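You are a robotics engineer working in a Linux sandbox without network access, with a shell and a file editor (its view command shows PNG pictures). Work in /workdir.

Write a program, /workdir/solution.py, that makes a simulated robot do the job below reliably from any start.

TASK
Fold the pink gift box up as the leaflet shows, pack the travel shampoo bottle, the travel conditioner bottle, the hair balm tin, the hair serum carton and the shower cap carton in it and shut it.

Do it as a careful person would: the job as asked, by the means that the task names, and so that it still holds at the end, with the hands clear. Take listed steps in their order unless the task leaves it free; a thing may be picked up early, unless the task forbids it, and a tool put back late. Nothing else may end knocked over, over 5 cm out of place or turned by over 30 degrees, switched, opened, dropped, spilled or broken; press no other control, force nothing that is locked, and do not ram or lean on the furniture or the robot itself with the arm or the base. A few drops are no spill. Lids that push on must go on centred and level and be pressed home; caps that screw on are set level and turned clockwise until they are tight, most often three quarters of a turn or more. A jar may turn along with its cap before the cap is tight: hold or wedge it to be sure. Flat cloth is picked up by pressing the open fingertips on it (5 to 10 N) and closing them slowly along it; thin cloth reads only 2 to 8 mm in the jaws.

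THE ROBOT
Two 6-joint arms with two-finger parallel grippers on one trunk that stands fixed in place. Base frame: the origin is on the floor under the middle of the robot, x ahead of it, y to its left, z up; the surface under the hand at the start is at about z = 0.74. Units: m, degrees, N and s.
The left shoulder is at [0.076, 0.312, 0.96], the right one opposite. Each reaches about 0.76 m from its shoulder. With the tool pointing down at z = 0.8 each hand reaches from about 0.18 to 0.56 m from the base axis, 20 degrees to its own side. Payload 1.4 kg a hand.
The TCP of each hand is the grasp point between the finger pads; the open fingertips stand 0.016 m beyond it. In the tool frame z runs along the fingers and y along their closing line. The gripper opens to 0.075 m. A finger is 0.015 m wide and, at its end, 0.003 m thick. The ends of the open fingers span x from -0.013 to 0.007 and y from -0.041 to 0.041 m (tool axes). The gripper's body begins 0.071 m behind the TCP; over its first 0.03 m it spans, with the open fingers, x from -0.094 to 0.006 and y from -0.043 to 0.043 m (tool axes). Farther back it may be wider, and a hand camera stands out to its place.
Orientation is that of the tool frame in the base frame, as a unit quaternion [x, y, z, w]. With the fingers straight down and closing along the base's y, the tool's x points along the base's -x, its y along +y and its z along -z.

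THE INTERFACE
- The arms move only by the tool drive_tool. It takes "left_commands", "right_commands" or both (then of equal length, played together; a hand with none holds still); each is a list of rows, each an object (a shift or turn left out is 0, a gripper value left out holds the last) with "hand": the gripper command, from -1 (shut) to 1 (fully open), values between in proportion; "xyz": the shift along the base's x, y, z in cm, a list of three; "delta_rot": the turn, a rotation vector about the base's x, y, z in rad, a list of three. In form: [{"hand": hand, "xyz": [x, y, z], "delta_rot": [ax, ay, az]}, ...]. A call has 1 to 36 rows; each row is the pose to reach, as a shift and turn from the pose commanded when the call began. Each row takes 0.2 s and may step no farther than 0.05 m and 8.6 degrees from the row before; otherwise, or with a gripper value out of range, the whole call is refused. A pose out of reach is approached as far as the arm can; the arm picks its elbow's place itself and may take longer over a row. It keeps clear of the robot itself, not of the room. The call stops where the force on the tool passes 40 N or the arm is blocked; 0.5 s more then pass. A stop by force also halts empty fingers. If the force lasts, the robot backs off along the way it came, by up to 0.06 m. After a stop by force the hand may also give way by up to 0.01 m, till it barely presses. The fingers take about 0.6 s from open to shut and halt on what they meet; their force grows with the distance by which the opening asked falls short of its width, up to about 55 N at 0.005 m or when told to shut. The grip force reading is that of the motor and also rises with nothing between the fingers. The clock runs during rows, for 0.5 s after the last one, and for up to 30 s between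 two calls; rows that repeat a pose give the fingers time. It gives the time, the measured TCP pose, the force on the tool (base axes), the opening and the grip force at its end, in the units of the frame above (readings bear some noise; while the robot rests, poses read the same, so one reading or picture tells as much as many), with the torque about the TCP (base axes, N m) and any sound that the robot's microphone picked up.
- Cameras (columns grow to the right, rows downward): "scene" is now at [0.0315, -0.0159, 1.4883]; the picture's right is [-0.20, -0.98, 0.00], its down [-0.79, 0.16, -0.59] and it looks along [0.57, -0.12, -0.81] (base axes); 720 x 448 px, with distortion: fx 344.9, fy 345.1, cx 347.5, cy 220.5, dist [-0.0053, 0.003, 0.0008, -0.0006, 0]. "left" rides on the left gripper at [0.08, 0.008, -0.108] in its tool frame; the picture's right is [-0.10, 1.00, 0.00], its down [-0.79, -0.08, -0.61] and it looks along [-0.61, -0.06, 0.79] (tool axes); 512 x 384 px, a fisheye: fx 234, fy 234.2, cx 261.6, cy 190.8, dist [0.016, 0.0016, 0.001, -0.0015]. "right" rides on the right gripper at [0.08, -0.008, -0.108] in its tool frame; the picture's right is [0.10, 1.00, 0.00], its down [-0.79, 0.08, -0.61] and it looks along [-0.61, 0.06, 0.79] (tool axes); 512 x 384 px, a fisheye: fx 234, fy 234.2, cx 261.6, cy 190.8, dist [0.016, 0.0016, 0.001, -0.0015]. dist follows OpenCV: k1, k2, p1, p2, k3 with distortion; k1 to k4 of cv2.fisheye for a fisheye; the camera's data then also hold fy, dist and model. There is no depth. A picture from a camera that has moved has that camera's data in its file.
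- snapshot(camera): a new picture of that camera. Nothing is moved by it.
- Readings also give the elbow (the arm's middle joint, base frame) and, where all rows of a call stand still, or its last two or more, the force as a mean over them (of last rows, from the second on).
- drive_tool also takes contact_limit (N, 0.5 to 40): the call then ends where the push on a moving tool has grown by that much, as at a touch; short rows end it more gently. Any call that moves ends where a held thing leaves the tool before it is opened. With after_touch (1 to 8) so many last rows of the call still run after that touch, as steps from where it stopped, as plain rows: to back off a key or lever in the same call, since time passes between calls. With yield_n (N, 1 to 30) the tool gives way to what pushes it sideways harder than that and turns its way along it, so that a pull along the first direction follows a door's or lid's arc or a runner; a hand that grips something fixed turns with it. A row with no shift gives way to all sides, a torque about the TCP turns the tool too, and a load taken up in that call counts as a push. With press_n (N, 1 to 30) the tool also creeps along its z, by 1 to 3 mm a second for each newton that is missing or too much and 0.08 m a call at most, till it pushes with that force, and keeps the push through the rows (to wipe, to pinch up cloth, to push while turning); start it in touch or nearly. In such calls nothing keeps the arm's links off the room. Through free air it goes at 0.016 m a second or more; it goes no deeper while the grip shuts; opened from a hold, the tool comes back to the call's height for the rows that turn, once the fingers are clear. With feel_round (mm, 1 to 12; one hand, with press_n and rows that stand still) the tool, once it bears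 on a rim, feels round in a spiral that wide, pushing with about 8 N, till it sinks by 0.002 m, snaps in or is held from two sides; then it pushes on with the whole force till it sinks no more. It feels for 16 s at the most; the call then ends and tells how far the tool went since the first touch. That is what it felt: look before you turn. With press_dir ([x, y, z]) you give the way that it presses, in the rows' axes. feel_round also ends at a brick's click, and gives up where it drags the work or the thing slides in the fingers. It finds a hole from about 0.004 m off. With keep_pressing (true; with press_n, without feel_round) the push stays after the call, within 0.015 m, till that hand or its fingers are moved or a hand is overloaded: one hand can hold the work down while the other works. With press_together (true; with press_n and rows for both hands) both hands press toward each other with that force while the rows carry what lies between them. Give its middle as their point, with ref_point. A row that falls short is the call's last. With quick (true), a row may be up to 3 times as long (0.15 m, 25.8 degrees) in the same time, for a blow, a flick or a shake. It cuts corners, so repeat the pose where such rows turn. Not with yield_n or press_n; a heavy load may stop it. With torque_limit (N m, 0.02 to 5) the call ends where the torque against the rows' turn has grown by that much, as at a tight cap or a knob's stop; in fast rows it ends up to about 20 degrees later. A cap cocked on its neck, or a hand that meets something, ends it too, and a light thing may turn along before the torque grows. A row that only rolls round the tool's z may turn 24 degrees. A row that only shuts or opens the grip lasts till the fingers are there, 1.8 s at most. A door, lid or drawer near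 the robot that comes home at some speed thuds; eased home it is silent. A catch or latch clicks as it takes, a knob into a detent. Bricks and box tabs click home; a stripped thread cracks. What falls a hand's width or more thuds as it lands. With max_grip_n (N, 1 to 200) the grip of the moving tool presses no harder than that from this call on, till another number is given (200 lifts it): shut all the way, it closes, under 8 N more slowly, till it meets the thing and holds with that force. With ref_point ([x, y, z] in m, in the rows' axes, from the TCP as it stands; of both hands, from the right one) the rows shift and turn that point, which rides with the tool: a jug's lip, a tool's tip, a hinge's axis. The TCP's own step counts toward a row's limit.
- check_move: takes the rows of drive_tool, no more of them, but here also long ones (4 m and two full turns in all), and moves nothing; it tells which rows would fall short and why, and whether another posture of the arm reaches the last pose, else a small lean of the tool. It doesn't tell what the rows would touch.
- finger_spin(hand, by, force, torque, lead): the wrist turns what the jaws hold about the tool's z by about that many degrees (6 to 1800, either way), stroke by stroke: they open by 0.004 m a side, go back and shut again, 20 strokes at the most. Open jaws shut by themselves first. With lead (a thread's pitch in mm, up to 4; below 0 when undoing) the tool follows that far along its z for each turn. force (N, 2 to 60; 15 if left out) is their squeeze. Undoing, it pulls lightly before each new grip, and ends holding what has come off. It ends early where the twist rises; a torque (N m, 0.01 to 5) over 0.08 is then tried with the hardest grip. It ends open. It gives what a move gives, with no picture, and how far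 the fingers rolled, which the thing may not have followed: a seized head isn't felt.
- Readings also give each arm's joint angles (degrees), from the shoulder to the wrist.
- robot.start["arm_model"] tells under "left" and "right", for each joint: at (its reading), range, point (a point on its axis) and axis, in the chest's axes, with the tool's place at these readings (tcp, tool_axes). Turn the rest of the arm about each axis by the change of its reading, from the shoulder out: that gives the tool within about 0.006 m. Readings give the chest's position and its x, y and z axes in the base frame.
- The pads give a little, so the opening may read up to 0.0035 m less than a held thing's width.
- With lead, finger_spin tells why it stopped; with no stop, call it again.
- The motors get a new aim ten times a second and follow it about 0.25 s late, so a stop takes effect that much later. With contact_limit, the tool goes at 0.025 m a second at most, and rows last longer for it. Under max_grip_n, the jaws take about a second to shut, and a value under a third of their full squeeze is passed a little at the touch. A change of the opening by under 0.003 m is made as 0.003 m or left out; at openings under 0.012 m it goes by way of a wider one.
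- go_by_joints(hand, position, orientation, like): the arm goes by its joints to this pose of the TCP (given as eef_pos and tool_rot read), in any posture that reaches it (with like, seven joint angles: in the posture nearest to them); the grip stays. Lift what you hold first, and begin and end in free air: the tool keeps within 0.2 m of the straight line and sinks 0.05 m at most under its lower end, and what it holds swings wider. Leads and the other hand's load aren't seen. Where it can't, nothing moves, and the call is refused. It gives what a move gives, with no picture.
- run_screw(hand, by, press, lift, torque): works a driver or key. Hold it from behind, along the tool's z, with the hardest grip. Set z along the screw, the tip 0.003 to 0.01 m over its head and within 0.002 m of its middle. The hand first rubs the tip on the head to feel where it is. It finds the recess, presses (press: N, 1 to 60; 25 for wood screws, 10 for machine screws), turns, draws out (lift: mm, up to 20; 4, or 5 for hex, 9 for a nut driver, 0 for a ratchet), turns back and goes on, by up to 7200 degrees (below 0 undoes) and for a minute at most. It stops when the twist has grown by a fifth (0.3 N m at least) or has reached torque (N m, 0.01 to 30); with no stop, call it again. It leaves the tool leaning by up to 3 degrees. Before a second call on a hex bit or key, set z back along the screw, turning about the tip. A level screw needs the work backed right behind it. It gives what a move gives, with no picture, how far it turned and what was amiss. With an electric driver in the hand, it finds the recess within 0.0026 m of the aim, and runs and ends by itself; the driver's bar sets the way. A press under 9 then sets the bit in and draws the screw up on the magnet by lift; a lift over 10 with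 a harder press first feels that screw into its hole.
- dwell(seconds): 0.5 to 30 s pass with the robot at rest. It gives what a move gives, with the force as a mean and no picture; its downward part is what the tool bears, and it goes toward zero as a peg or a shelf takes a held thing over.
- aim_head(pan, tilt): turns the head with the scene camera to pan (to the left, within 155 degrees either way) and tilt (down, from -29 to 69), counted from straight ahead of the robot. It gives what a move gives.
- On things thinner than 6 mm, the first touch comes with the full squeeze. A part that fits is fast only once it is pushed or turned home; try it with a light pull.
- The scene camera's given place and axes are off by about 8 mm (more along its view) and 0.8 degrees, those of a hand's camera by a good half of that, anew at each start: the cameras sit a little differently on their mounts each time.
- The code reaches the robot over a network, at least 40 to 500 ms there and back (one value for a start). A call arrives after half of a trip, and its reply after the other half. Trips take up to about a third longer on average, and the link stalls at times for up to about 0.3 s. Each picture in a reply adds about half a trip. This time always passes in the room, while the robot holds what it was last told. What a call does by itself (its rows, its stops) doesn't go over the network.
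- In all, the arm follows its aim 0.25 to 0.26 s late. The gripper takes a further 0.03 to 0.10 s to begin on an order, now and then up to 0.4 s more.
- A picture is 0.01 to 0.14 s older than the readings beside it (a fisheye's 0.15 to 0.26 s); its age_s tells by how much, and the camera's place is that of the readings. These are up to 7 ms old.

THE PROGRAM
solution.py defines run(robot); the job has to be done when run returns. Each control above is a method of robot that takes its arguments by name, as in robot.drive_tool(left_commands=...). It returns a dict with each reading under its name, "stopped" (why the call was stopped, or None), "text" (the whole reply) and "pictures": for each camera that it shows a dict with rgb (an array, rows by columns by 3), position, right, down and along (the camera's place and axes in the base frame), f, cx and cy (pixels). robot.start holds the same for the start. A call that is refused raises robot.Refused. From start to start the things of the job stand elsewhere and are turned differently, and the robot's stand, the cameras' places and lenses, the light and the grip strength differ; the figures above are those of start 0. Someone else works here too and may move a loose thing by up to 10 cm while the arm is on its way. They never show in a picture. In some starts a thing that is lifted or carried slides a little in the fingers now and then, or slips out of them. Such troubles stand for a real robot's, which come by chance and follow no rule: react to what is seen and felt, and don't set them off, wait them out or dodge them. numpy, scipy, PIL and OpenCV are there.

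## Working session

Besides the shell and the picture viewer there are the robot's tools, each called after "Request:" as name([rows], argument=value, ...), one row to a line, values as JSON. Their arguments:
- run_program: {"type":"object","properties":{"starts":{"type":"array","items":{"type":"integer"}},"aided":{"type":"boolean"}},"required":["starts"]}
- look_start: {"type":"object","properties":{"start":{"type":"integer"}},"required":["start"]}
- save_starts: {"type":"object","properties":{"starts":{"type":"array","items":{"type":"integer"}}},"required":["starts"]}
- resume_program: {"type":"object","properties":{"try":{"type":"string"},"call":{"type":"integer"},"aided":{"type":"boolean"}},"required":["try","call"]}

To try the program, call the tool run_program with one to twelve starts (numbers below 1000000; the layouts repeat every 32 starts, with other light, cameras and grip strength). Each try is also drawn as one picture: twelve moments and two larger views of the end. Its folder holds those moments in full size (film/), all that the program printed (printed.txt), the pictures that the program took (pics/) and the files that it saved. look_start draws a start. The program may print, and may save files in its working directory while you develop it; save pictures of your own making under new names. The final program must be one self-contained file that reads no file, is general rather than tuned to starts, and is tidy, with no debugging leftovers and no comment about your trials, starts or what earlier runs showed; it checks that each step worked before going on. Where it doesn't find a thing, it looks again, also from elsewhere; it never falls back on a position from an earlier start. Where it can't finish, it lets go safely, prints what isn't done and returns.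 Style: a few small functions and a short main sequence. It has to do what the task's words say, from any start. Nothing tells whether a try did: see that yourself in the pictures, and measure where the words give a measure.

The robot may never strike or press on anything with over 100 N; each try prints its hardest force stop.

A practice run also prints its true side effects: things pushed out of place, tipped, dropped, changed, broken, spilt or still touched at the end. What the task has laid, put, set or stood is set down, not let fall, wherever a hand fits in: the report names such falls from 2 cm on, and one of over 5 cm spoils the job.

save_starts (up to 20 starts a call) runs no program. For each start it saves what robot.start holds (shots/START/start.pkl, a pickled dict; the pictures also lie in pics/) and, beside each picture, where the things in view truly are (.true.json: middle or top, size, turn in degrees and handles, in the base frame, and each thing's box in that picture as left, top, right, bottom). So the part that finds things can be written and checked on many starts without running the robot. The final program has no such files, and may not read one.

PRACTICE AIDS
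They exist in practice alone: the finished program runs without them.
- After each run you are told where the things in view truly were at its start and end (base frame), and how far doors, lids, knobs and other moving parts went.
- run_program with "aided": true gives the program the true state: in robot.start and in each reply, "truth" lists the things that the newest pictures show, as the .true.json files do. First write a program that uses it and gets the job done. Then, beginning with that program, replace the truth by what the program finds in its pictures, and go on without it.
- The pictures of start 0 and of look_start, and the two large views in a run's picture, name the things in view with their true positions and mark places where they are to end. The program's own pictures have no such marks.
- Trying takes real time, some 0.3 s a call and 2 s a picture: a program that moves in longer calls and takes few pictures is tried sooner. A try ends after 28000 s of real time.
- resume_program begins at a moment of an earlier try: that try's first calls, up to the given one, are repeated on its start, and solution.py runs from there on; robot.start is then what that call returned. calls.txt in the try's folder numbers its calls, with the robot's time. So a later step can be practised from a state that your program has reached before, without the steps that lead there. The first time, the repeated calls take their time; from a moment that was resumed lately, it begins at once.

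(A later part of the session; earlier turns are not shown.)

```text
truly, at the end (base frame, m): pink gift box middle [0.504, -0.108, 0.741], turned 160.0 degrees; travel shampoo bottle middle [0.458, 0.319, 0.75], turned 10.0 degrees; pink gift box inside top [0.503, -0.109, 0.743], turned 160.0 degrees; travel conditioner bottle middle [0.701, 0.22, 0.75], turned -111.0 degrees; hair balm tin middle [0.391, 0.143, 0.75], turned -99.0 degrees; hair serum carton middle [0.622, 0.255, 0.75], turned -64.0 degrees; shower cap carton middle [0.594, 0.388, 0.749], turned 41.0 degrees; pink gift box lid flap middle [0.395, -0.407, 0.741], turned to 0.0 degrees (shut 90.0, open 0.0); blue switch cap middle [0.47, -0.55, 0.747], turned -90.0 degrees; pink gift box right lid wing middle [0.329, -0.279, 0.741], turned to 0.0 degrees (shut 90.0, open 0.0); red switch cap middle [0.5, -0.485, 0.747], turned -90.0 degrees; pink gift box lid middle [0.43, -0.312, 0.741], turned to 0.0 degrees (shut 90.0, open 0.0); teal hairdryer housing middle [0.474, -0.711, 0.767], turned -86.0 degrees; pink gift box left lid wing middle [0.528, -0.351, 0.741], turned to 0.0 degrees (shut 90.0, open 0.0); hairdryer fan motor middle [0.575, -0.565, 0.772], turned -90.0 degrees; pink gift box right back ear middle [0.357, -0.172, 0.741], turned to 0.0 degrees (shut 90.0, open 0.0)
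truly, parts that move: pink gift box right side turns from 90 (shut) to 0 (open) degrees: 0 at the start, 0 to 0 on the way, 0 at the end; pink gift box right back ear turns from 90 (shut) to 0 (open) degrees: 0 at the start, 0 to 0 on the way, 0 at the end; pink gift box right front ear turns from 90 (shut) to 0 (open) degrees: -0 at the start, -0 to -0 on the way, -0 at the end; pink gift box right lid wing turns from 90 (shut) to 0 (open) degrees: 0 at the start, 0 to 0 on the way, 0 at the end; pink gift box back wall turns from 90 (shut) to 0 (open) degrees: -0 at the start, -0 to -0 on the way, -0 at the end; pink gift box front wall turns from 90 (shut) to 0 (open) degrees: -0 at the start, -0 to -0 on the way, -0 at the end; pink gift box wall top turns from 90 (shut) to 0 (open) degrees: -0 at the start, -0 to -0 on the way, -0 at the end; pink gift box inner wall turns from 90 (shut) to 0 (open) degrees: 0 at the start, 0 to 0 on the way, 0 at the end
Stopped: five tries to make room failed. Not done: make room, lay the box out, calibrate the arms, fold the far side, fold the near side, fold the far front ear, fold the near front ear, fold the front wall, fold the near back ear, fold the far back ear, raise the back wall, fold the far wing, fold the near wing, fold the flap, crease the far wing, crease the near wing, set the box down, pack the items, shut the lid

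start 49: the program ran to its end; ended at 6194 s after 3584 calls; force stops 0; side effects: none; picture: runs/077_start49/film.png
truly, at the start (base frame, m): pink gift box middle [0.484, -0.224, 0.741], turned 172.0 degrees; travel shampoo bottle middle [0.48, 0.018, 0.75], turned -31.0 degrees; pink gift box inside top [0.484, -0.225, 0.743], turned 172.0 degrees; travel conditioner bottle middle [0.528, 0.264, 0.75], turned -114.0 degrees; hair balm tin middle [0.515, 0.145, 0.75], turned 138.0 degrees; hair serum carton middle [0.632, 0.093, 0.75], turned 8.0 degrees; shower cap carton middle [0.257, 0.07, 0.749], turned -82.0 degrees; pink gift box right side middle [0.369, -0.208, 0.741], turned to 0.0 degrees (shut 90.0, open 0.0); pink gift box right front ear middle [0.384, -0.097, 0.741], turned to -0.0 degrees (shut 90.0, open 0.0); pink gift box right back ear middle [0.354, -0.318, 0.741], turned to 0.0 degrees (shut 90.0, open 0.0); pink gift box front wall middle [0.499, -0.113, 0.741], turned to -0.0 degrees (shut 90.0, open 0.0); pink gift box wall top middle [0.503, -0.086, 0.741], turned to -0.0 degrees (shut 90.0, open 0.0); pink gift box inner wall middle [0.506, -0.059, 0.741], turned to 0.0 degrees (shut 90.0, open 0.0); pink gift box back wall middle [0.469, -0.334, 0.741], turned to -0.0 degrees (shut 90.0, open 0.0); pink gift box right lid wing middle [0.349, -0.428, 0.741], turned to 0.0 degrees (shut 90.0, open 0.0); pink gift box left side middle [0.599, -0.239, 0.741], turned to 0.0 degrees (shut 90.0, open 0.0)
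truly, at the end (base frame, m): pink gift box middle [0.484, -0.224, 0.741], turned 172.0 degrees; travel shampoo bottle middle [0.48, 0.018, 0.75], turned -31.0 degrees; pink gift box inside top [0.484, -0.225, 0.743], turned 172.0 degrees; travel conditioner bottle middle [0.528, 0.264, 0.75], turned -114.0 degrees; hair balm tin middle [0.515, 0.145, 0.75], turned 138.0 degrees; hair serum carton middle [0.632, 0.093, 0.75], turned 8.0 degrees; shower cap carton middle [0.25, 0.004, 0.749], turned -72.0 degrees; pink gift box right lid wing middle [0.349, -0.428, 0.741], turned to 0.0 degrees (shut 90.0, open 0.0); pink gift box lid flap middle [0.441, -0.54, 0.741], turned to 0.0 degrees (shut 90.0, open 0.0); pink gift box lid middle [0.455, -0.439, 0.741], turned to 0.0 degrees (shut 90.0, open 0.0); pink gift box right back ear middle [0.354, -0.318, 0.741], turned to 0.0 degrees (shut 90.0, open 0.0); red switch cap middle [0.45, -0.635, 0.747], turned -90.0 degrees; blue switch cap middle [0.42, -0.7, 0.747], turned -90.0 degrees; pink gift box back wall middle [0.469, -0.334, 0.741], turned to -0.0 degrees (shut 90.0, open 0.0); pink gift box left lid wing middle [0.559, -0.456, 0.741], turned to 0.0 degrees (shut 90.0, open 0.0); pink gift box right side middle [0.369, -0.208, 0.741], turned to 0.0 degrees (shut 90.0, open 0.0)
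truly, parts that move: pink gift box right side turns from 90 (shut) to 0 (open) degrees: 0 at the start, 0 to 0 on the way, 0 at the end; pink gift box right front ear turns from 90 (shut) to 0 (open) degrees: -0 at the start, -0 to -0 on the way, -0 at the end; pink gift box right back ear turns from 90 (shut) to 0 (open) degrees: 0 at the start, 0 to 0 on the way, 0 at the end; pink gift box front wall turns from 90 (shut) to 0 (open) degrees: -0 at the start, -0 to -0 on the way, -0 at the end; pink gift box wall top turns from 90 (shut) to 0 (open) degrees: -0 at the start, -0 to -0 on the way, -0 at the end; pink gift box inner wall turns from 90 (shut) to 0 (open) degrees: 0 at the start, 0 to 0 on the way, 0 at the end; pink gift box back wall turns from 90 (shut) to 0 (open) degrees: -0 at the start, -0 to -0 on the way, -0 at the end; pink gift box right lid wing turns from 90 (shut) to 0 (open) degrees: 0 at the start, 0 to 0 on the way, 0 at the end
Stopped: five tries to make room failed. Not done: make room, lay the box out, calibrate the arms, fold the far side, fold the near side, fold the far front ear, fold the near front ear, fold the front wall, fold the near back ear, fold the far back ear, raise the back wall, fold the far wing, fold the near wing, fold the flap, crease the far wing, crease the near wing, set the box down, pack the items, shut the lid

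start 50: the program ran to its end; ended at 812 s after 434 calls; force stops 0; side effects: none; picture: runs/077_start50/film.png
truly, at the start (base frame, m): pink gift box middle [0.5, -0.284, 0.741], turned -164.0 degrees; travel shampoo bottle middle [0.322, -0.051, 0.75], turned 116.0 degrees; pink gift box inside top [0.501, -0.285, 0.743], turned -164.0 degrees; travel conditioner bottle middle [0.611, 0.124, 0.75], turned 144.0 degrees; hair balm tin middle [0.478, 0.197, 0.75], turned 111.0 degrees; hair serum carton middle [0.585, 0.035, 0.75], turned 2.0 degrees; shower cap carton middle [0.387, 0.123, 0.749], turned -111.0 degrees; pink gift box right front ear middle [0.357, -0.209, 0.741], turned to -0.0 degrees (shut 90.0, open 0.0); pink gift box inner wall middle [0.453, -0.124, 0.741], turned to -0.0 degrees (shut 90.0, open 0.0); pink gift box wall top middle [0.461, -0.15, 0.741], turned to -0.0 degrees (shut 90.0, open 0.0); pink gift box front wall middle [0.469, -0.177, 0.741], turned to -0.0 degrees (shut 90.0, open 0.0); pink gift box right side middle [0.389, -0.317, 0.741], turned to 0.0 degrees (shut 90.0, open 0.0); pink gift box left front ear middle [0.58, -0.143, 0.741], turned to -0.0 degrees (shut 90.0, open 0.0); pink gift box right back ear middle [0.421, -0.423, 0.741], turned to 0.0 degrees (shut 90.0, open 0.0); pink gift box left side middle [0.612, -0.251, 0.741], turned to 0.0 degrees (shut 90.0, open 0.0); pink gift box back wall middle [0.532, -0.391, 0.741], turned to -0.0 degrees (shut 90.0, open 0.0)
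truly, at the end (base frame, m): pink gift box middle [0.394, -0.002, 0.741], turned 176.0 degrees; travel shampoo bottle middle [0.421, -0.054, 0.753], turned 176.0 degrees; pink gift box inside top [0.394, -0.004, 0.743], turned 176.0 degrees; travel conditioner bottle middle [0.424, -0.008, 0.753], turned 175.0 degrees; hair balm tin middle [0.345, -0.029, 0.753], turned 114.0 degrees; hair serum carton middle [0.432, 0.041, 0.753], turned -4.0 degrees; shower cap carton middle [0.353, 0.037, 0.752], turned -5.0 degrees; red switch cap middle [0.45, -0.685, 0.747], turned -90.0 degrees; blue switch cap middle [0.42, -0.75, 0.747], turned -90.0 degrees; copper heater coil middle [0.575, -0.685, 0.774], turned -90.0 degrees; hairdryer fan motor middle [0.525, -0.765, 0.772], turned -90.0 degrees
truly, parts that move: pink gift box right front ear turns from 90 (shut) to 0 (open) degrees: -0 at the start, -12.7 to 154.8 on the way, 89.6 at the end; pink gift box inner wall turns from 90 (shut) to 0 (open) degrees: -0 at the start, -0 to 108.9 on the way, 98 at the end; pink gift box wall top turns from 90 (shut) to 0 (open) degrees: -0 at the start, -0 to 97 on the way, 81.1 at the end; pink gift box front wall turns from 90 (shut) to 0 (open) degrees: -0 at the start, -0.1 to 90.6 on the way, 89.5 at the end; pink gift box right side turns from 90 (shut) to 0 (open) degrees: 0 at the start, -0.1 to 142.3 on the way, 89.7 at the end; pink gift box left front ear turns from 90 (shut) to 0 (open) degrees: -0 at the start, -11.6 to 153.7 on the way, 89.6 at the end; pink gift box right back ear turns from 90 (shut) to 0 (open) degrees: 0 at the start, -13 to 168.5 on the way, 89.5 at the end; pink gift box left side turns from 90 (shut) to 0 (open) degrees: 0 at the start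, 0 to 141.7 on the way, 89.6 at the end
```

```bash
cd /workdir; mkdir -p old/src_077; cp src/* old/src_077/
./sm 077 | cut -c1-420; cat runs/077_start40/log.txt | cut -c1-200
```

```text
077_start39 |0|1|2|3|4 FAIL LS15|4 LS82|5 RS84|6 LF84|7 RF88|8 FW90 WT82 IW98|9 RB95|10 LB90|11 BW91|12 LW65|13 o FAIL|13 o FAIL BW36|13 o FAIL|13 o FAIL|13 o FAIL end robot 766s real 1703s
077_start40 |0 end robot 8s real 25s
077_start41 |0|1|2|3|4 S LS82|5 RS83|6 LF86|7 RF88|8 FW90 WT81 IW98|9 RB93|10 LB89|11 BW37|12 LW65|13 o RW65|14 FL65|15 LW100|16 RW100|17|18 BW2|19 BW88 LID94 FL86 end robot 843s real 1951s
077_start42 |0|1|2|3|4 S FAIL LS15|4 LS80|5 RS83|6 LF82|7 RF90|8 FW90 WT81 IW98|9 RB92|10 LB90|11 BW91|12 LW65|13 RW65|14 FL65|15 LW98|16 RW98|17|18 FAIL BW2|18 FAIL|18 FAIL|18 FAIL|18 FAIL end robot 1015s real 2093s
077_start43 |0|1|2|3|4 LS82|5 RS83|6 LF85|7 RF88|8 FW90 WT81 IW98|9 RB93|10 LB90|11 BW37|12 LW66|13 RW66|14 FL66|15 LW100|16 RW100|17|18|19 BW88 LID94 FL86 end robot 943s real 2010s
077_start44 |0|1|2|3|4 LS84|5 RS83|6 LF84|7 RF88|8 FW90 WT82 IW97|9 RB93|10 LB89|11 BW38 LID10|12 LW65|13 RW66|14 FL66|15 LW99|16 RW99|17|18 BW2|19 BW89 LID94 FL86 end robot 836s real 1919s
077_start45 |0|1|2|3|4 LS83|5 RS83|6 LF86|7 RF90|8 s FW90 WT83 IW96|9 RB93|10 LB90|11 BW90 LID12|12 BW37 LW65|13 RW65|14 FL65|15 LW99|16 RW98|17|18|19 BW88 LID94 FL86 end robot 826s real 1884s
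077_start46 |0|1|2|3|4 LS82|5 RS84|6 LF83|7 RF89|8 FW90 WT82 IW98|9 RB93|10 LB90|11 BW38 LID11|12 LW66|13 RW66|14 FL66|15 LW100|16 RW100|17 BW2|18|19 BW88 LID94 FL86 end robot 930s real 2111s
077_start47 |0|1|2|3|4 FAIL|4 LS82|5 RS83|6 LF83|7 RF89|8 FW90 WT80 IW99|9 RB93|10 LB90|11 BW36|12 LW66|13 o RW67|14 FL66|15 LW100|16 RW101|17|18 BW2|19 BW88 LID95 FL85 end robot 958s real 2049s
077_start48 |0|1 FAIL|1 FAIL|1 FAIL|1 FAIL|1 FAIL end robot 711s real 1433s
077_start49 |0|1 o o o o o o o o o o o o o o o o o o o o o o o o o o o o o o o o o o o o o o o o o o o o o o o o o o o o o o o o o o o o o o o o o o o o o o o o o o o o o o o o o o o o o o o o o o o o o o o o o o o o o o o o o o o o o o o o o o o o o o o o o o o o o o o o o o o o o o o o o o o o o o o o FAIL|1 o o o o o o o o o o o o o o o o o o o o o o o o o o o o o o o o o o o o o o o o o o o o o o o o o o o o o o 
077_start50 |0|1|2|3|4 LS83|5 RS83|6 LF84|7 RF88|8 FW90 WT82 IW97|9 RB94|10 LB88|11 BW36|12 LW65|13 RW65|14 FL65|15 LW99|16 RW99|17|18 BW2|19 BW88 LID94 FL86 end robot 811s real 1969s
box[465 -190 1 12 0] purple[543 70 0 -33 0] orange[388 108 0 5 0] white[374 209 0 -166 0] green[670 49 0 102 0] blue[593 213 -1 61 0]
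== 0 find the box call 0 robot 0s real 0s
1 1s attempt>get_ready:1655   | 
2 2s travel>settle:649  l[0 0 0]a0F[0 0 -1]o75 | 
3 4s park>travel:669  l[-2 2 1]a0F[2 1 0]o75 | 
4 5s travel>settle:649  r[0 0 0]a0F[1 0 0]o75 | 
5 8s park>travel:669  r[-3 1 0]a0F[2 -1 2]o75 | 
6 8s survey>view:689 scene  | 
7 8s survey>view:689 scene  | 
8 8s survey>view:689 scene  | 
== end robot 8s real 25s from 22:00:48
```

```bash
cd /workdir; ./lg 077 48 1 | head -24; ./lg 077 49 1 | head -40; ./lg 077 49 0 | grep calibrate | cut -c1-300
```

```text
== 1 make room call 28 robot 53s
29 view:689 scene | box[-1 2 1 0 0]
 = find_items green[-4 -3 0] white[-3 -4 0] blue[-6 -6 -1] orange[-3 -2 -1] purple[-5 -6 0]
 = find_items none
 = find_items green[-2 -3 0] white[-2 -4 0] blue[-6 -6 -1] orange[-3 -2 -1] purple[-5 -6 0]
 = find_items none
 = find_items green[-4 -3 0] white[-2 -4 0] blue[-6 -6 -1] orange[-3 -2 -1] purple[-5 -6 0]
 = find_items none
 = find_items green[-2 -3 0] white[-3 -4 0] blue[-6 -6 -1] orange[-3 -2 -1] purple[-5 -6 0]
 = find_items none
 = find_items green[-2 -3 2] white[-3 -4 0] blue[-6 -6 -1] orange[-3 -2 -1] purple[-5 -6 0]
 = find_items none
 = find_items green[-4 -3 0] white[-2 -4 0] blue[-6 -6 -1] orange[-3 -2 -1] purple[-5 -6 0]
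 = find_items none
 = find_items green[-4 -3 0] white[-3 -4 0] blue[-6 -6 -1] orange[-3 -2 -1] purple[-5 -6 0]
 = find_items none
 = find_items green[-3 -2 0] white[-2 -4 0] blue[-6 -6 -1] orange[-3 -2 -1] purple[-5 -6 0]
 = find_items none
 = find_items green[-2 -3 0] white[-2 -4 0] blue[-6 -6 -1] orange[-3 -2 -1] purple[-5 -6 0]
 = find_items none
 = find_items green[-4 -3 0] white[-2 -4 0] blue[-6 -6 -1] orange[-3 -2 -1] purple[-5 -6 0]
 = find_items none
== -> False 
68 stand_1141 l[0 0 0]F[0 -1 0]o75
== 1 make room call 28 robot 49s
29 view:689 scene | box[-2 4 1 0 0]
 = find_items green[4 -5 0] white[3 -4 0] blue[2 -5 2] purple[3 -5 1] orange[2 -5 -2]
 = find_items blue[3 0 0]
32 grasp:923 l[0 -1 2]F[0 0 0]o66 | blue[250 4 -1 -72 0]
33 set_gr642 l[-1 1 -1]F[0 0 0]o0
34 set_gr642 l[-1 1 -1]F[0 0 0]o66
35 let_go935 l[-1 2 -2]F[0 0 0]o66
 = find_items green[4 -5 0] white[2 -4 0] blue[2 -4 0] purple[3 -5 1] orange[2 -5 -2]
 = find_items blue[3 -2 0]
40 slide_888 l[-2 0 36]F[1 -2 0]o0 | left:meet the robot 
41 settle649 l[0 0 0]F[1 -1 1]o0
42 slide_893 l[-58 -34 31]a10F[0 0 0]o0 | left:meet the robot 
43 settle649 l[0 0 1]F[0 0 0]o0
 = find_items purple[5 -2 1] blue[4 0 -2]
 = find_items blue[4 -2 0]
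49 slide_888 l[0 1 37]F[-1 1 0]o0 | left:meet the robot 
50 settle649 l[0 0 0]F[0 0 0]o0
51 slide_893 l[-57 -34 27]a10F[0 -2 -10]o0 | left:meet the robot 
52 settle649 l[-1 -1 2]F[0 0 -1]o0
 = find_items purple[5 -1 1] blue[4 -1 0]
 = find_items blue[5 -3 0]
58 slide_888 l[1 0 36]F[0 0 0]o0 | left:meet the robot 
59 settle649 l[0 0 0]F[1 -1 0]o0
60 slide_893 l[-56 -36 27]a10F[0 -2 -9]o0 | left:meet the robot 
61 settle649 l[0 0 1]F[1 -2 -4]o0
 = find_items purple[5 -2 1] blue[5 0 -4]
 = find_items blue[4 -2 0]
67 slide_888 l[1 0 37]F[0 0 0]o0 | left:meet the robot 
68 settle649 l[0 1 0]F[0 -2 1]o0
69 slide_893 l[-57 -35 27]a10F[-3 -1 -10]o0 | left:meet the robot 
70 settle649 l[0 0 1]F[0 0 -3]o0
 = find_items purple[4 -1 3] blue[4 -1 -4]
 = find_items blue[5 -3 0]
76 slide_888 l[1 -1 37]F[0 0 -1]o0 | left:meet the robot 
77 settle649 l[0 0 0]F[0 1 0]o0
78 slide_893 l[-56 -37 27]a11F[0 -2 -9]o0 | left:meet the robot 
79 settle649 l[0 0 2]F[-1 0 -2]o0
 = find_items purple[4 -2 1] blue[4 0 -4]
 = find_items blue[4 -2 0]
 = calibrate left [ 0.6 -0.7 -0.4 -2.5 0.2 1.6 0.1 -0.4 -0. -18.2 -1.7 -5.3 0.1 -0. 0.8 1. -0.8 -0.9 1.1 0. -0.1 -0.1] 4/0.4 f0/0.2 2/0.3 f0/0.1 2/0.2 f0/0.1 2/0.1 4/0.2
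 = calibrate right [-0.6 -1. 1.1 -0.6 -1.3 -1.1 0.2 -0.8 -0. -4.3 -4.7 -4.1 0. 0. 0.8 0.9 2.1 3.8 -0.3 -0.3 -0.3 -0.2] 2/0.1 f1/0.4 3/0.3 f1/0.2 1/0.3 f0/0.1 1/0.4
```

```bash
cd /workdir && ls && wc -l src/* && cat src/a_model.py src/b_see.py
```

```text
__pycache__
body_exp.py
boxm.py
caldata.py
cam.py
dev.py
drymod.py
kin.py
lg
log.txt
mk
mock.py
mock_more.py
mot.py
old
opt.py
pics
runs
sheet.py
shots
show
sm
solution.py
src
start0
tab.py
tmp
  224 src/a_model.py
  249 src/b_see.py
  330 src/c_rig.py
  195 src/d_items.py
  146 src/e_hold.py
  394 src/f_fold.py
  111 src/g_shut.py
   68 src/h_main.py
 1717 total
"""Fold the pink gift box, pack the five toiletries in it and shut it.

Lengths are in m, angles in degrees, forces in N. The box's frame has its origin on the table under the
middle of the box's floor, +y toward the front wall and +x toward the side that is far from the robot.
"""
import itertools
import re
from collections import Counter, namedtuple
from functools import partial

import cv2
import numpy as np
from scipy.ndimage import gaussian_filter1d, map_coordinates
from scipy.optimize import least_squares
from scipy.spatial.transform import Rotation

TABLE = .74


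class Stuck(Exception):
    """A step could not be done."""


# ---------------------------------------------------------------- geometry

def V(*values):
    return np.array(values, float)


X, Y, Z = np.eye(3)
NONE = np.zeros(3)
norm = np.linalg.norm


def sin(a):
    return np.sin(np.radians(a))


def cos(a):
    return np.cos(np.radians(a))


def heading(d):
    return np.degrees(np.arctan2(d[1], d[0]))


def wrap(a, period=360):
    return (a + period / 2) % period - period / 2


def turn(rotvec):
    return cv2.Rodrigues(np.radians(rotvec))[0]


def Rx(a):
    return turn(X * a)


def Ry(a):
    return turn(Y * a)


def Rz(a):
    return turn(Z * a)


def rotvec(R):
    return Rotation.from_matrix(R).as_rotvec(degrees=True)


def down(azimuth, lean_x=0, lean_y=0):
    """Tool axes: fingers down, the camera's side toward the azimuth, the top leaning toward +x and +y."""
    return Rx(-lean_y) @ Ry(lean_x) @ Rz(azimuth) @ Rx(180)


# ---------------------------------------------------------------- the arms

SIDE = {'left': 1, 'right': -1}
OTHER = {'left': 'right', 'right': 'left'}
LIMITS = V((-148, 173), (-88, 118), (14, 175), (-88, 88), (2, 178), (-118, 118))
STIFFNESS = V(80, 80, 80, 10, 10, 10)           # of the joints, N m / rad
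TIP = V(0, 0, .016)                             # the fingertips' middle, from the TCP
REACH = V(.044, 0, .1822)                       # the same point, from the last joint
OPEN = .075


def foot(side):
    return V(.06, .3 * side, .96)


def forward(side, q):
    """Fingertip, tool axes, and a point and the axis of each joint of an ideal arm."""
    H = Rz(-side * q[0])
    shoulder = foot(side) + .02 * H[:, 0]
    elbow = shoulder + .264 * H @ Ry(q[1])[:, 2]
    wrist = elbow + .2523 * H @ Ry(q[1] + q[2] - 13.76)[:, 2]
    C = H @ Ry(q[1] + q[2] + q[3])
    hand = wrist + .074 * C[:, 2]
    R = C @ Rx(-side * (q[4] - 90)) @ Rz(-side * q[5])
    axes = V(-side * Z, H[:, 1], H[:, 1], H[:, 1], -side * C[:, 0], -side * R[:, 2])
    return hand + R @ REACH, R, V(foot(side), shoulder, elbow, wrist, hand, hand), axes


def inverse(side, tip, R, least_bend=0):
    """Joint angles of an ideal arm; out of reach, it points toward the pose."""
    d = tip - R @ REACH - foot(side)
    M = Rz(-heading(d)) @ R
    pitch = heading((M[2, 2], M[0, 2])) % 360
    out, up = norm(d[:2]) - .02 - .074 * sin(pitch), d[2] - .074 * cos(pitch)
    bend = np.degrees(np.arccos(np.clip((out ** 2 + up ** 2 - .13335) / .13321, -1, cos(least_bend))))
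    lift = heading((up, out)) - heading((.264 + .2523 * cos(bend), .2523 * sin(bend)))
    return V(-side * heading(d), lift, bend + 13.76, pitch - lift - bend - 13.76,
             90 + side * np.degrees(np.arcsin(np.clip(M[1, 2], -1, 1))), -side * heading((M[1, 1], M[1, 0])))


def slack(side, q, errors):
    """How far the joints stand from their readings: fixed offsets, and sag under the arm's weight."""
    _, R, points, axes = forward(side, q)
    masses = V(points[2], points[3], points[4] + .08 * R[:, 2])
    weights = V((17, 21, 10), (0, 21, 10), (0, 0, 10), (0, 0, 7))
    load = [np.cross(w @ (masses - p), -Z) @ a for w, p, a in zip(weights, points[1:5], axes[1:5])]
    return errors[:6] + np.r_[0, errors[12:16] * (load - V(9, 4.7, 0, 0)), 0]


def true_pose(side, q, errors):
    """Fingertip and tool axes at these readings, given the joints' slack and the arm's skewed mounting."""
    tip, R = forward(side, q + slack(side, q, errors))[:2]
    Q = turn(errors[6:9])
    return foot(side) + Q @ (tip - foot(side)) + errors[9:12] / 1000, Q @ R


def joints_for(side, tip, R, errors, wrench=np.zeros(6)):
    """The joint angles to ask for so that the soft arm rests at this pose while it exerts the wrench."""
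    Q = turn(errors[6:9]).T
    q = inverse(side, foot(side) + Q @ (tip - foot(side) - errors[9:12] / 1000), Q @ R, 13)
    points, axes = forward(side, q)[2:]
    torque = ((np.cross(tip - points, wrench[:3]) + wrench[3:]) * axes).sum(1)
    return q - slack(side, q - errors[:6], errors) + np.degrees(torque / STIFFNESS)


# ---------------------------------------------------------------- the things

HALF = .0014                                    # half the card's thickness
SIDE_X, SIDE_HIGH, EAR_Y = .0915, .0495, .0833  # creases of the blank
FRONT_Y, BACK_Y, WING_X = .0867, -.0866, .0873
WALL, LID, FLAP = .049, .1629, .0395            # lengths of panels
NAME = {-1: 'near', 1: 'far'}


def rectangle(x0, x1, y0, y1):
    return [(x0, y0), (x1, y0), (x1, y1), (x0, y1)]


def rim(corners, step=.006):
    """Points round a polygon."""
    corners = V(*corners)
    return np.concatenate([np.linspace(a, b, int(norm(b - a) / step) + 1, endpoint=False)
                           for a, b in zip(corners, np.roll(corners, -1, 0))])


def blank():
    """Each panel of the flat blank: its parent, a point of its crease, the way it extends, and its rim."""
    panels = {
        'floor': (None, NONE, Y, rectangle(-SIDE_X, SIDE_X, BACK_Y, FRONT_Y)),
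        'front': ('floor', FRONT_Y * Y, Y, rectangle(-SIDE_X, SIDE_X, FRONT_Y, .1357)),
        'top': ('front', .1357 * Y, Y, rectangle(-.088, .088, .1357, .1425)),
        'inner': ('top', .1425 * Y, Y, [(-.087, .1425), (.087, .1425), (.087, .189), (.07, .191), (.035, .191),
                                        (.03, .189), (-.03, .189), (-.035, .191), (-.07, .191), (-.087, .189)]),
        'back': ('floor', BACK_Y * Y, -Y, rectangle(-SIDE_X, SIDE_X, -.1356, BACK_Y)),
        'lid': ('back', -.1356 * Y, -Y, rectangle(-WING_X, WING_X, -.2985, -.1356)),
        'flap': ('lid', -.2985 * Y, -Y, [(.081, -.2985), (.07, -.338), (-.07, -.338), (-.081, -.2985)])}
    for s, n in NAME.items():
        for name, parent, at, way, corners in (
                ('side', 'floor', s * SIDE_X * X, s * X, rectangle(SIDE_X, .141, -EAR_Y, EAR_Y)),
                ('front ear', n + ' side', EAR_Y * Y, Y,
                 [(.0945, EAR_Y), (.139, EAR_Y), (.139, .125), (.13, .142), (.0945, .142)]),
                ('back ear', n + ' side', -EAR_Y * Y, -Y,
                 [(.0945, -EAR_Y), (.139, -EAR_Y), (.139, -.121), (.128, -.138), (.0945, -.138)]),
                ('wing', 'lid', s * WING_X * X, s * X,
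                 [(WING_X, -.141), (.105, -.15), (.119, -.166), (.128, -.186), (.128, -.274), (WING_X, -.287)])):
            panels[f'{n} {name}'] = parent, at, way, [(s * x, y) for x, y in corners]
    return {name: (*p[:3], rim([(x, y, 0) for x, y in p[3]])) for name, p in panels.items()}


PANELS = blank()


def box_shape(pose, folds):
    """The box as slabs, each a rim and half its thickness; pose is x, y and yaw on the table."""
    frames = {None: (Rz(pose[2]), V(*pose[:2], TABLE + HALF))}
    for name, (parent, at, way, _) in PANELS.items():
        R, p = frames[parent]
        Q = turn(V(way[1], -way[0], 0) * folds.get(name, 0))
        frames[name] = R @ Q, p + R @ (at - Q @ at)
    return [(PANELS[n][3] @ frames[n][0].T + frames[n][1], HALF * frames[n][0][:, 2]) for n in PANELS]


def centred(length, width):
    return rectangle(-length / 2, length / 2, -width / 2, width / 2)


Item = namedtuple('Item', 'colour paint length width body labels place')
BOTTLE = (.09, .036, rectangle(-.045, .028, -.018, .018),
          [rectangle(-.036, .02, -.012, .012), rectangle(.03, .045, -.012, .012)])
TOP = TABLE + .02                               # of the items
ITEMS = {   # paint: colour in percent of the table's; place: where it goes in the box, lying along x
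    'travel shampoo bottle': Item('purple', (70, 55, 105), *BOTTLE, (.029, -.051)),
    'travel conditioner bottle': Item('orange', (115, 88, 58), *BOTTLE, (.029, -.004)),
    'hair serum carton': Item('green', (45, 70, 55), .078, .026, centred(.078, .026), [centred(.068, .019)],
                              (.032, .044)),
    'shower cap carton': Item('blue', (60, 80, 115), .06, .042, centred(.06, .042), [centred(.05, .036)],
                              (-.046, .042)),
    'hair balm tin': Item('white', (98, 104, 116), .051, .051,
                          [(.0255 * cos(a), .0255 * sin(a)) for a in range(0, 360, 10)], [centred(.038, .032)],
                          (-.049, -.03))}


def finger_shape():
    """The open fingers as their camera sees them, in tool axes from the fingertips."""
    high = np.arange(0, .041, .002)
    thick = np.interp(high, (0, .01, .02, .03, .04), (.0031, .005, .0066, .0091, .0137))
    outer = np.c_[.006 + 0 * high, OPEN / 2 + thick, -high]
    inner = np.c_[-.0063 - .867 * high, OPEN / 2 + .0377 * high, -high]
    return [(np.r_[outer[::-1], [(.006, OPEN / 2 + .001, .0003)], inner] * (1, s, 1), NONE) for s in (1, -1)]


# ---------------------------------------------------------------- seeing

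HUES = {'pink': (-35, 33), 'purple': (42, 85), 'blue': (115, 160), 'green': (195, 250), 'orange': (275, 322)}


class View:
    """A picture with its camera's pose, sorted into kinds of pixels by their colour beside the table's."""

    def __init__(self, picture, pose=None):
        self.lens = picture
        self.place, self.axes = pose or camera_pose(picture)
        rgb = cv2.GaussianBlur(picture['rgb'].astype(np.float32), (0, 0), .6) + 4
        rgb /= self.table_colour(rgb)
        self.light = rgb.mean(2)
        red, blue = np.log(rgb[..., 0] / rgb[..., 1]), np.log(rgb[..., 2] / rgb[..., 1])
        hue, strength = heading((red + .06, blue - .14)), np.hypot(red + .06, blue - .14)
        self.kind = {name: ((hue - a) % 360 < b - a) & (strength > (.16 if name == 'pink' else .28))
                     & (self.light > .15) for name, (a, b) in HUES.items()}
        plain = np.hypot(red, blue) < .085
        self.kind.update(table=plain & (self.light > .42), dark=self.light < .52, bright=self.light > .52,
                         white=(strength < .085) & ~plain & (self.light > .85))
        glare = picture['rgb'][..., 0] > 248
        self.kind['pink'] |= glare & (blue > .15) & (red > -.05)
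        self.kind['table'] |= glare & (abs(blue) < .08)
        self.rgb = rgb
        self.pinkness = rgb[..., 0] + rgb[..., 2] - 2 * rgb[..., 1]

    def table_colour(self, rgb):
        seen = self.from_above(rgb, grid((.24, .6), (-.45, .3), .006), TABLE).reshape(-1, 3) + 1e-6
        red, blue = np.log(seen[:, 0] / seen[:, 1]), np.log(seen[:, 2] / seen[:, 1])
        lit = seen.mean(1) > max(80, .55 * np.percentile(seen.mean(1), 90))
        beige = lit & (red - blue > .13) & (abs(red - .05) < .15) & (blue < -.05)
        return np.median(seen[beige], 0) if beige.sum() > 30 else V(185, 172, 150)

    def pixels(self, points):
        x, y, z = ((points - self.place) @ self.axes).T
        k = self.lens['dist']
        if self.lens['model'] == 'fisheye':
            r = np.hypot(x, y) + 1e-12
            t = np.arctan2(r, z)
            u = np.stack([x, y]) * np.minimum(t, 1.6) * np.polyval([*k[::-1], 1], np.minimum(t, 1.2) ** 2) / r
        else:
            x, y = np.stack([x, y]) / np.maximum(z, .05)
            r2 = x * x + y * y
            u = np.stack([x, y]) * (1 + k[0] * r2 + k[1] * r2 ** 2 + 2 * k[2] * y + 2 * k[3] * x)
            u += np.stack([k[3] * r2, k[2] * r2])
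        return u.T * (self.lens['f'], self.lens['fy']) + (self.lens['cx'], self.lens['cy'])

    def from_above(self, image, places, height):
        """The image as it falls on a level grid of places."""
        points = np.dstack([places, np.full(places.shape[:2], height)])
        u = self.pixels(points.reshape(-1, 3)).reshape(places.shape).astype(np.float32)
        return cv2.remap(image.astype(np.float32), u, None, cv2.INTER_LINEAR)

    def cover(self, shape):
        """The pixels that the shape covers."""
        mask = np.zeros(self.light.shape, np.uint8)
        for points, half in shape:
            for level in (-1, 0, 1):
                cv2.fillPoly(mask, [np.int32(self.pixels(points + level * half) * 16)], 1, shift=4)
        return mask

    def match(self, shape):
        """Pink less table among the pixels that the shape covers."""
        inside = self.cover(shape) > 0
        return int(self.kind['pink'][inside].sum()) - int(self.kind['table'][inside].sum())


def camera_pose(picture):
    return V(*picture['position']), V(picture['right'], picture['down'], picture['along']).T


def grid(xs, ys, step):
    return np.dstack(np.meshgrid(np.arange(*xs, step), np.arange(*ys, step), indexing='ij'))


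def sample(image, u, order=0):
    return map_coordinates(image, [u[..., 1], u[..., 0]], order=order)


def outline(view, shape):
    """For each rim point: its face on the shape's outline, its pixel, the way out, and if it is exposed."""
    parts = []
    for points, half in shape:
        u = view.pixels(points)
        along = np.roll(u, -1, 0) - np.roll(u, 1, 0)
        out = np.c_[along[:, 1], -along[:, 0]] / (norm(along, axis=1)[:, None] + 1e-9)
        out *= np.sign((out * norm(along, axis=1)[:, None] * u).sum())
        face = np.sign(((view.pixels(points + half) - u) * out).sum(1))
        parts.append((face, view.pixels(points + face[:, None] * half), out))
    faces, u, out = zip(*parts)
    u, out = np.concatenate(u), np.concatenate(out)
    return faces, u, out, sample(view.cover(shape), u + 2.5 * out) == 0


def find_edges(u, out, reach, signal, inside, outside):
    """How far out from each pixel the signal drops between the two kinds of pixels; nan where it doesn't."""
    steps = np.arange(-reach - 3, reach + 3.01, .25)
    lines = u[:, None] + steps[:, None] * out[:, None]
    drop = -gaussian_filter1d(sample(signal, lines, 1), 3.5, 1, order=1)[:, 12:-12] * 4
    best = (drop * sample(inside, lines[:, :-24]) * sample(outside, lines[:, 24:])).argmax(1)
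    around = np.take_along_axis(drop, np.clip(best[:, None] + (-1, 0, 1), 0, drop.shape[1] - 1), 1)
    peak = (around[:, 1] > np.maximum(around[:, 0], around[:, 2])) & (around[:, 1] > .025)
    return np.where(peak, steps[12:-12][best], np.nan)


Fit = namedtuple('Fit', 'values information count')


def fit_outline(view, cues, shape_of, guess, spread, reaches):
    """The values, near the guess, at which the outline of shape_of(values) lies on the picture's edges."""
    spread, values = V(*spread), V(*guess)
    for reach in reaches:
        faces, u, out, exposed = outline(view, shape_of(values))
        gap = np.full(len(u), np.nan)
        gap[exposed] = find_edges(u[exposed], out[exposed], reach, *cues)
        found = np.isfinite(gap)
        moved = [np.concatenate([p + f[:, None] * h for f, (p, h) in zip(faces, shape_of(values + d))])
                 for d in np.diag(spread / 100)]
        J = 100 * V(*[((view.pixels(points) - u) * out).sum(1)[found] for points in moved]).T
        step, gap = 0 * values, gap[found]
        for scale in np.geomspace(reach, max(reach / 6, .6), 5):
            weighted = J.T / (1 + ((gap - J @ step) / scale) ** 2) ** 2 / max(1, scale) ** 2
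            step = np.linalg.solve(weighted @ J + np.eye(len(step)), weighted @ gap - (values - guess) / spread)
        values = values + step * spread
    return Fit(values, weighted @ J / np.outer(spread, spread), (abs(gap - J @ step) < 1).sum())


def box_cues(view):
    return view.pinkness, view.kind['pink'], view.kind['table']


def refit_camera(view, cues, shape, spread, reaches):
    """Correct the view's pose by a shape whose place is known. The fit's values are a shift and a turn."""
    place = view.place

    def seen(v):
        return [((points - place - v[:3]) @ turn(v[3:]) + place, half) for points, half in shape]

    fit = fit_outline(view, cues, seen, np.zeros(6), np.repeat(spread, 3), reaches)
    view.place, view.axes = place + fit.values[:3], turn(fit.values[3:]) @ view.axes
    return fit


def paint(layers, places):
    """A template on a grid of places from (outline, colour) layers, on a ground of the first colour."""
    step = places[1, 0, 0] - places[0, 0, 0]
    image = np.zeros((*places.shape[:2], len(layers[0][1])), np.uint8) + np.uint8(layers[0][1])
    for corners, colour in layers[1:]:
        corners = (V(*corners)[:, :2] - places[0, 0])[:, ::-1] / step
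        cv2.fillPoly(image, [np.int32(corners * 16)], colour, shift=4)
    return np.float32(image)


def best_match(view, image, height, centre, reach, step, template_of, yaws, method):
    """Score, x, y and yaw of the level template that suits the image best, within reach of the centre."""
    found = []
    for yaw in yaws:
        Q = Rz(yaw)[:2, :2]
        template, own = template_of(Q)
        places = grid(*[(own[0, 0, i] - reach, own[-1, -1, i] + reach) for i in (0, 1)], step)
        score = cv2.matchTemplate(view.from_above(image, places @ Q.T + centre, height), template, method)
        at = np.unravel_index(score.argmax(), score.shape)
        found.append((score[at], *(centre + Q @ (places[at] - own[0, 0])), yaw))
    return max(found)


def search_box(view, folds, near, yaws):
    """Score and rough pose of the box, folded so far, within 0.3 m of a pose."""
    own = grid((-.17, .17), (-.37, .21), .008)
    eye = Rz(-near[2]) @ (view.place - (*near[:2], 0))
    shadows = [eye + (points - eye) * (eye[2] - TABLE) / (eye[2] - points[:, 2:])
               for points, _ in box_shape(NONE, folds)]
    template = paint([(None, (0,))] + [(points, (1,)) for points in shadows], own)
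    score, *pose = best_match(view, view.kind['pink'] * 1. - view.kind['table'], TABLE, near[:2], .3, .008,
                              lambda Q: (template, own), near[2] + yaws, cv2.TM_CCORR)
    return score, V(*pose)


def find_blank(view):
    """The flat blank's pose, or None."""
    score, pose = search_box(view, {}, V(.45, -.15, 0), np.arange(-180, 180, 4))
    fit = fit_outline(view, box_cues(view), lambda v: box_shape(v, {}), pose, (.02, .02, 5), (10, 5, 3, 3))
    return fit.values if score > 450 and fit.count > 30 else None


def measure_box(view, pose, folds, names):
    """The pose of the partly folded box and the angles of the named panels, starting from what is believed."""
    def shape(v):
        return box_shape(v[:3], {**folds, **dict(zip(names, v[3:]))})

    def merit(v):
        return view.match(shape(v)) - abs(v - believed) @ np.r_[600, 600, 1, [.3] * len(names)]

    def refined(v):
        for i in range(3, len(v)):
            v = max([v] + [np.r_[v[:i], angle, v[i + 1:]] for angle in range(0, 130, 12)], key=merit)
        return fit_outline(view, box_cues(view), shape, v, (.01, .01, 3) + (8,) * len(names), (6, 4, 2, 2)).values

    believed = np.r_[pose, [folds.get(name, 0) for name in names]]
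    elsewhere = np.r_[search_box(view, folds, pose, np.arange(-40, 41, 4))[1], believed[3:]]
    best = max(refined(believed), refined(elsewhere), key=merit)
    return best[:3], dict(zip(names, best[3:]))


def likely_spots(view, item, places, top):
    """Up to three places with much of an item's colour."""
    def blurred(kind, size):
        return cv2.GaussianBlur(view.from_above(view.kind[kind], places, top), (0, 0), size / .003)

    score = blurred(item.colour, .013) - .015
    if item.colour == 'white':
        score += blurred('table', .035) + blurred('pink', .035) - blurred('white', .035) - .6
        score -= 8 * sum(blurred(colour, .012) for colour in HUES if colour != 'pink')
    peaks = (score > 0) & (score == cv2.dilate(score, np.ones((25, 25))))
    return places[peaks][np.argsort(-score[peaks])[:3]]


def match_item(view, item, spot, top):
    """Score, x, y and yaw of an item near this spot, its top at this height."""
    own = grid(*[(-size / 2 - .009, size / 2 + .01) for size in (item.length, item.width)], .0015)
    sides = (view.place[:2] - spot) / (view.place[2] - top + .02) * (.008 if item.colour == 'white' else .02)
    contrast = V((2, -2, 0), (0, -2, 2), (1 / 3, 1 / 3, 1 / 3)).T

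    def template(Q):
        layers = [(V(*item.body) + k * sides @ Q, tuple(.7 * V(*item.paint))) for k in (1, .5)]
        layers += [(item.body, item.paint)] + [(corners, (120, 127, 143)) for corners in item.labels]
        return np.float32(cv2.GaussianBlur(paint([(None, (82, 82, 82))] + layers, own), (0, 0), 1) @ contrast), own

    image, best = np.float32(view.rgb @ contrast), (0, *spot, 0)
    for reach, turns in ((.04, np.arange(0, 360, 12)), (.008, np.arange(-10, 11, 2))):
        best = best_match(view, image, top, V(*best[1:3]), reach, .0015, template, best[3] + turns,
                          cv2.TM_CCOEFF_NORMED)
    return best


def find_items(view, centre=(.45, .1), reach=.4, top=TOP):
    """The x, y and yaw of each item that is seen within reach of the centre."""
    places = centre + grid((-reach, reach), (-reach, reach), .003)
    matches = [(match_item(view, item, spot, top), name) for name, item in ITEMS.items()
               for spot in likely_spots(view, item, places, top)]
    found = {}
    for (score, *pose), name in sorted(matches, reverse=True):
        if (score > (.76 if ITEMS[name].colour == 'white' else .62) and name not in found
                and all(norm(other[:2] - pose[:2]) > .03 for other in found.values())):
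            found[name] = V(*pose)
    return found
```

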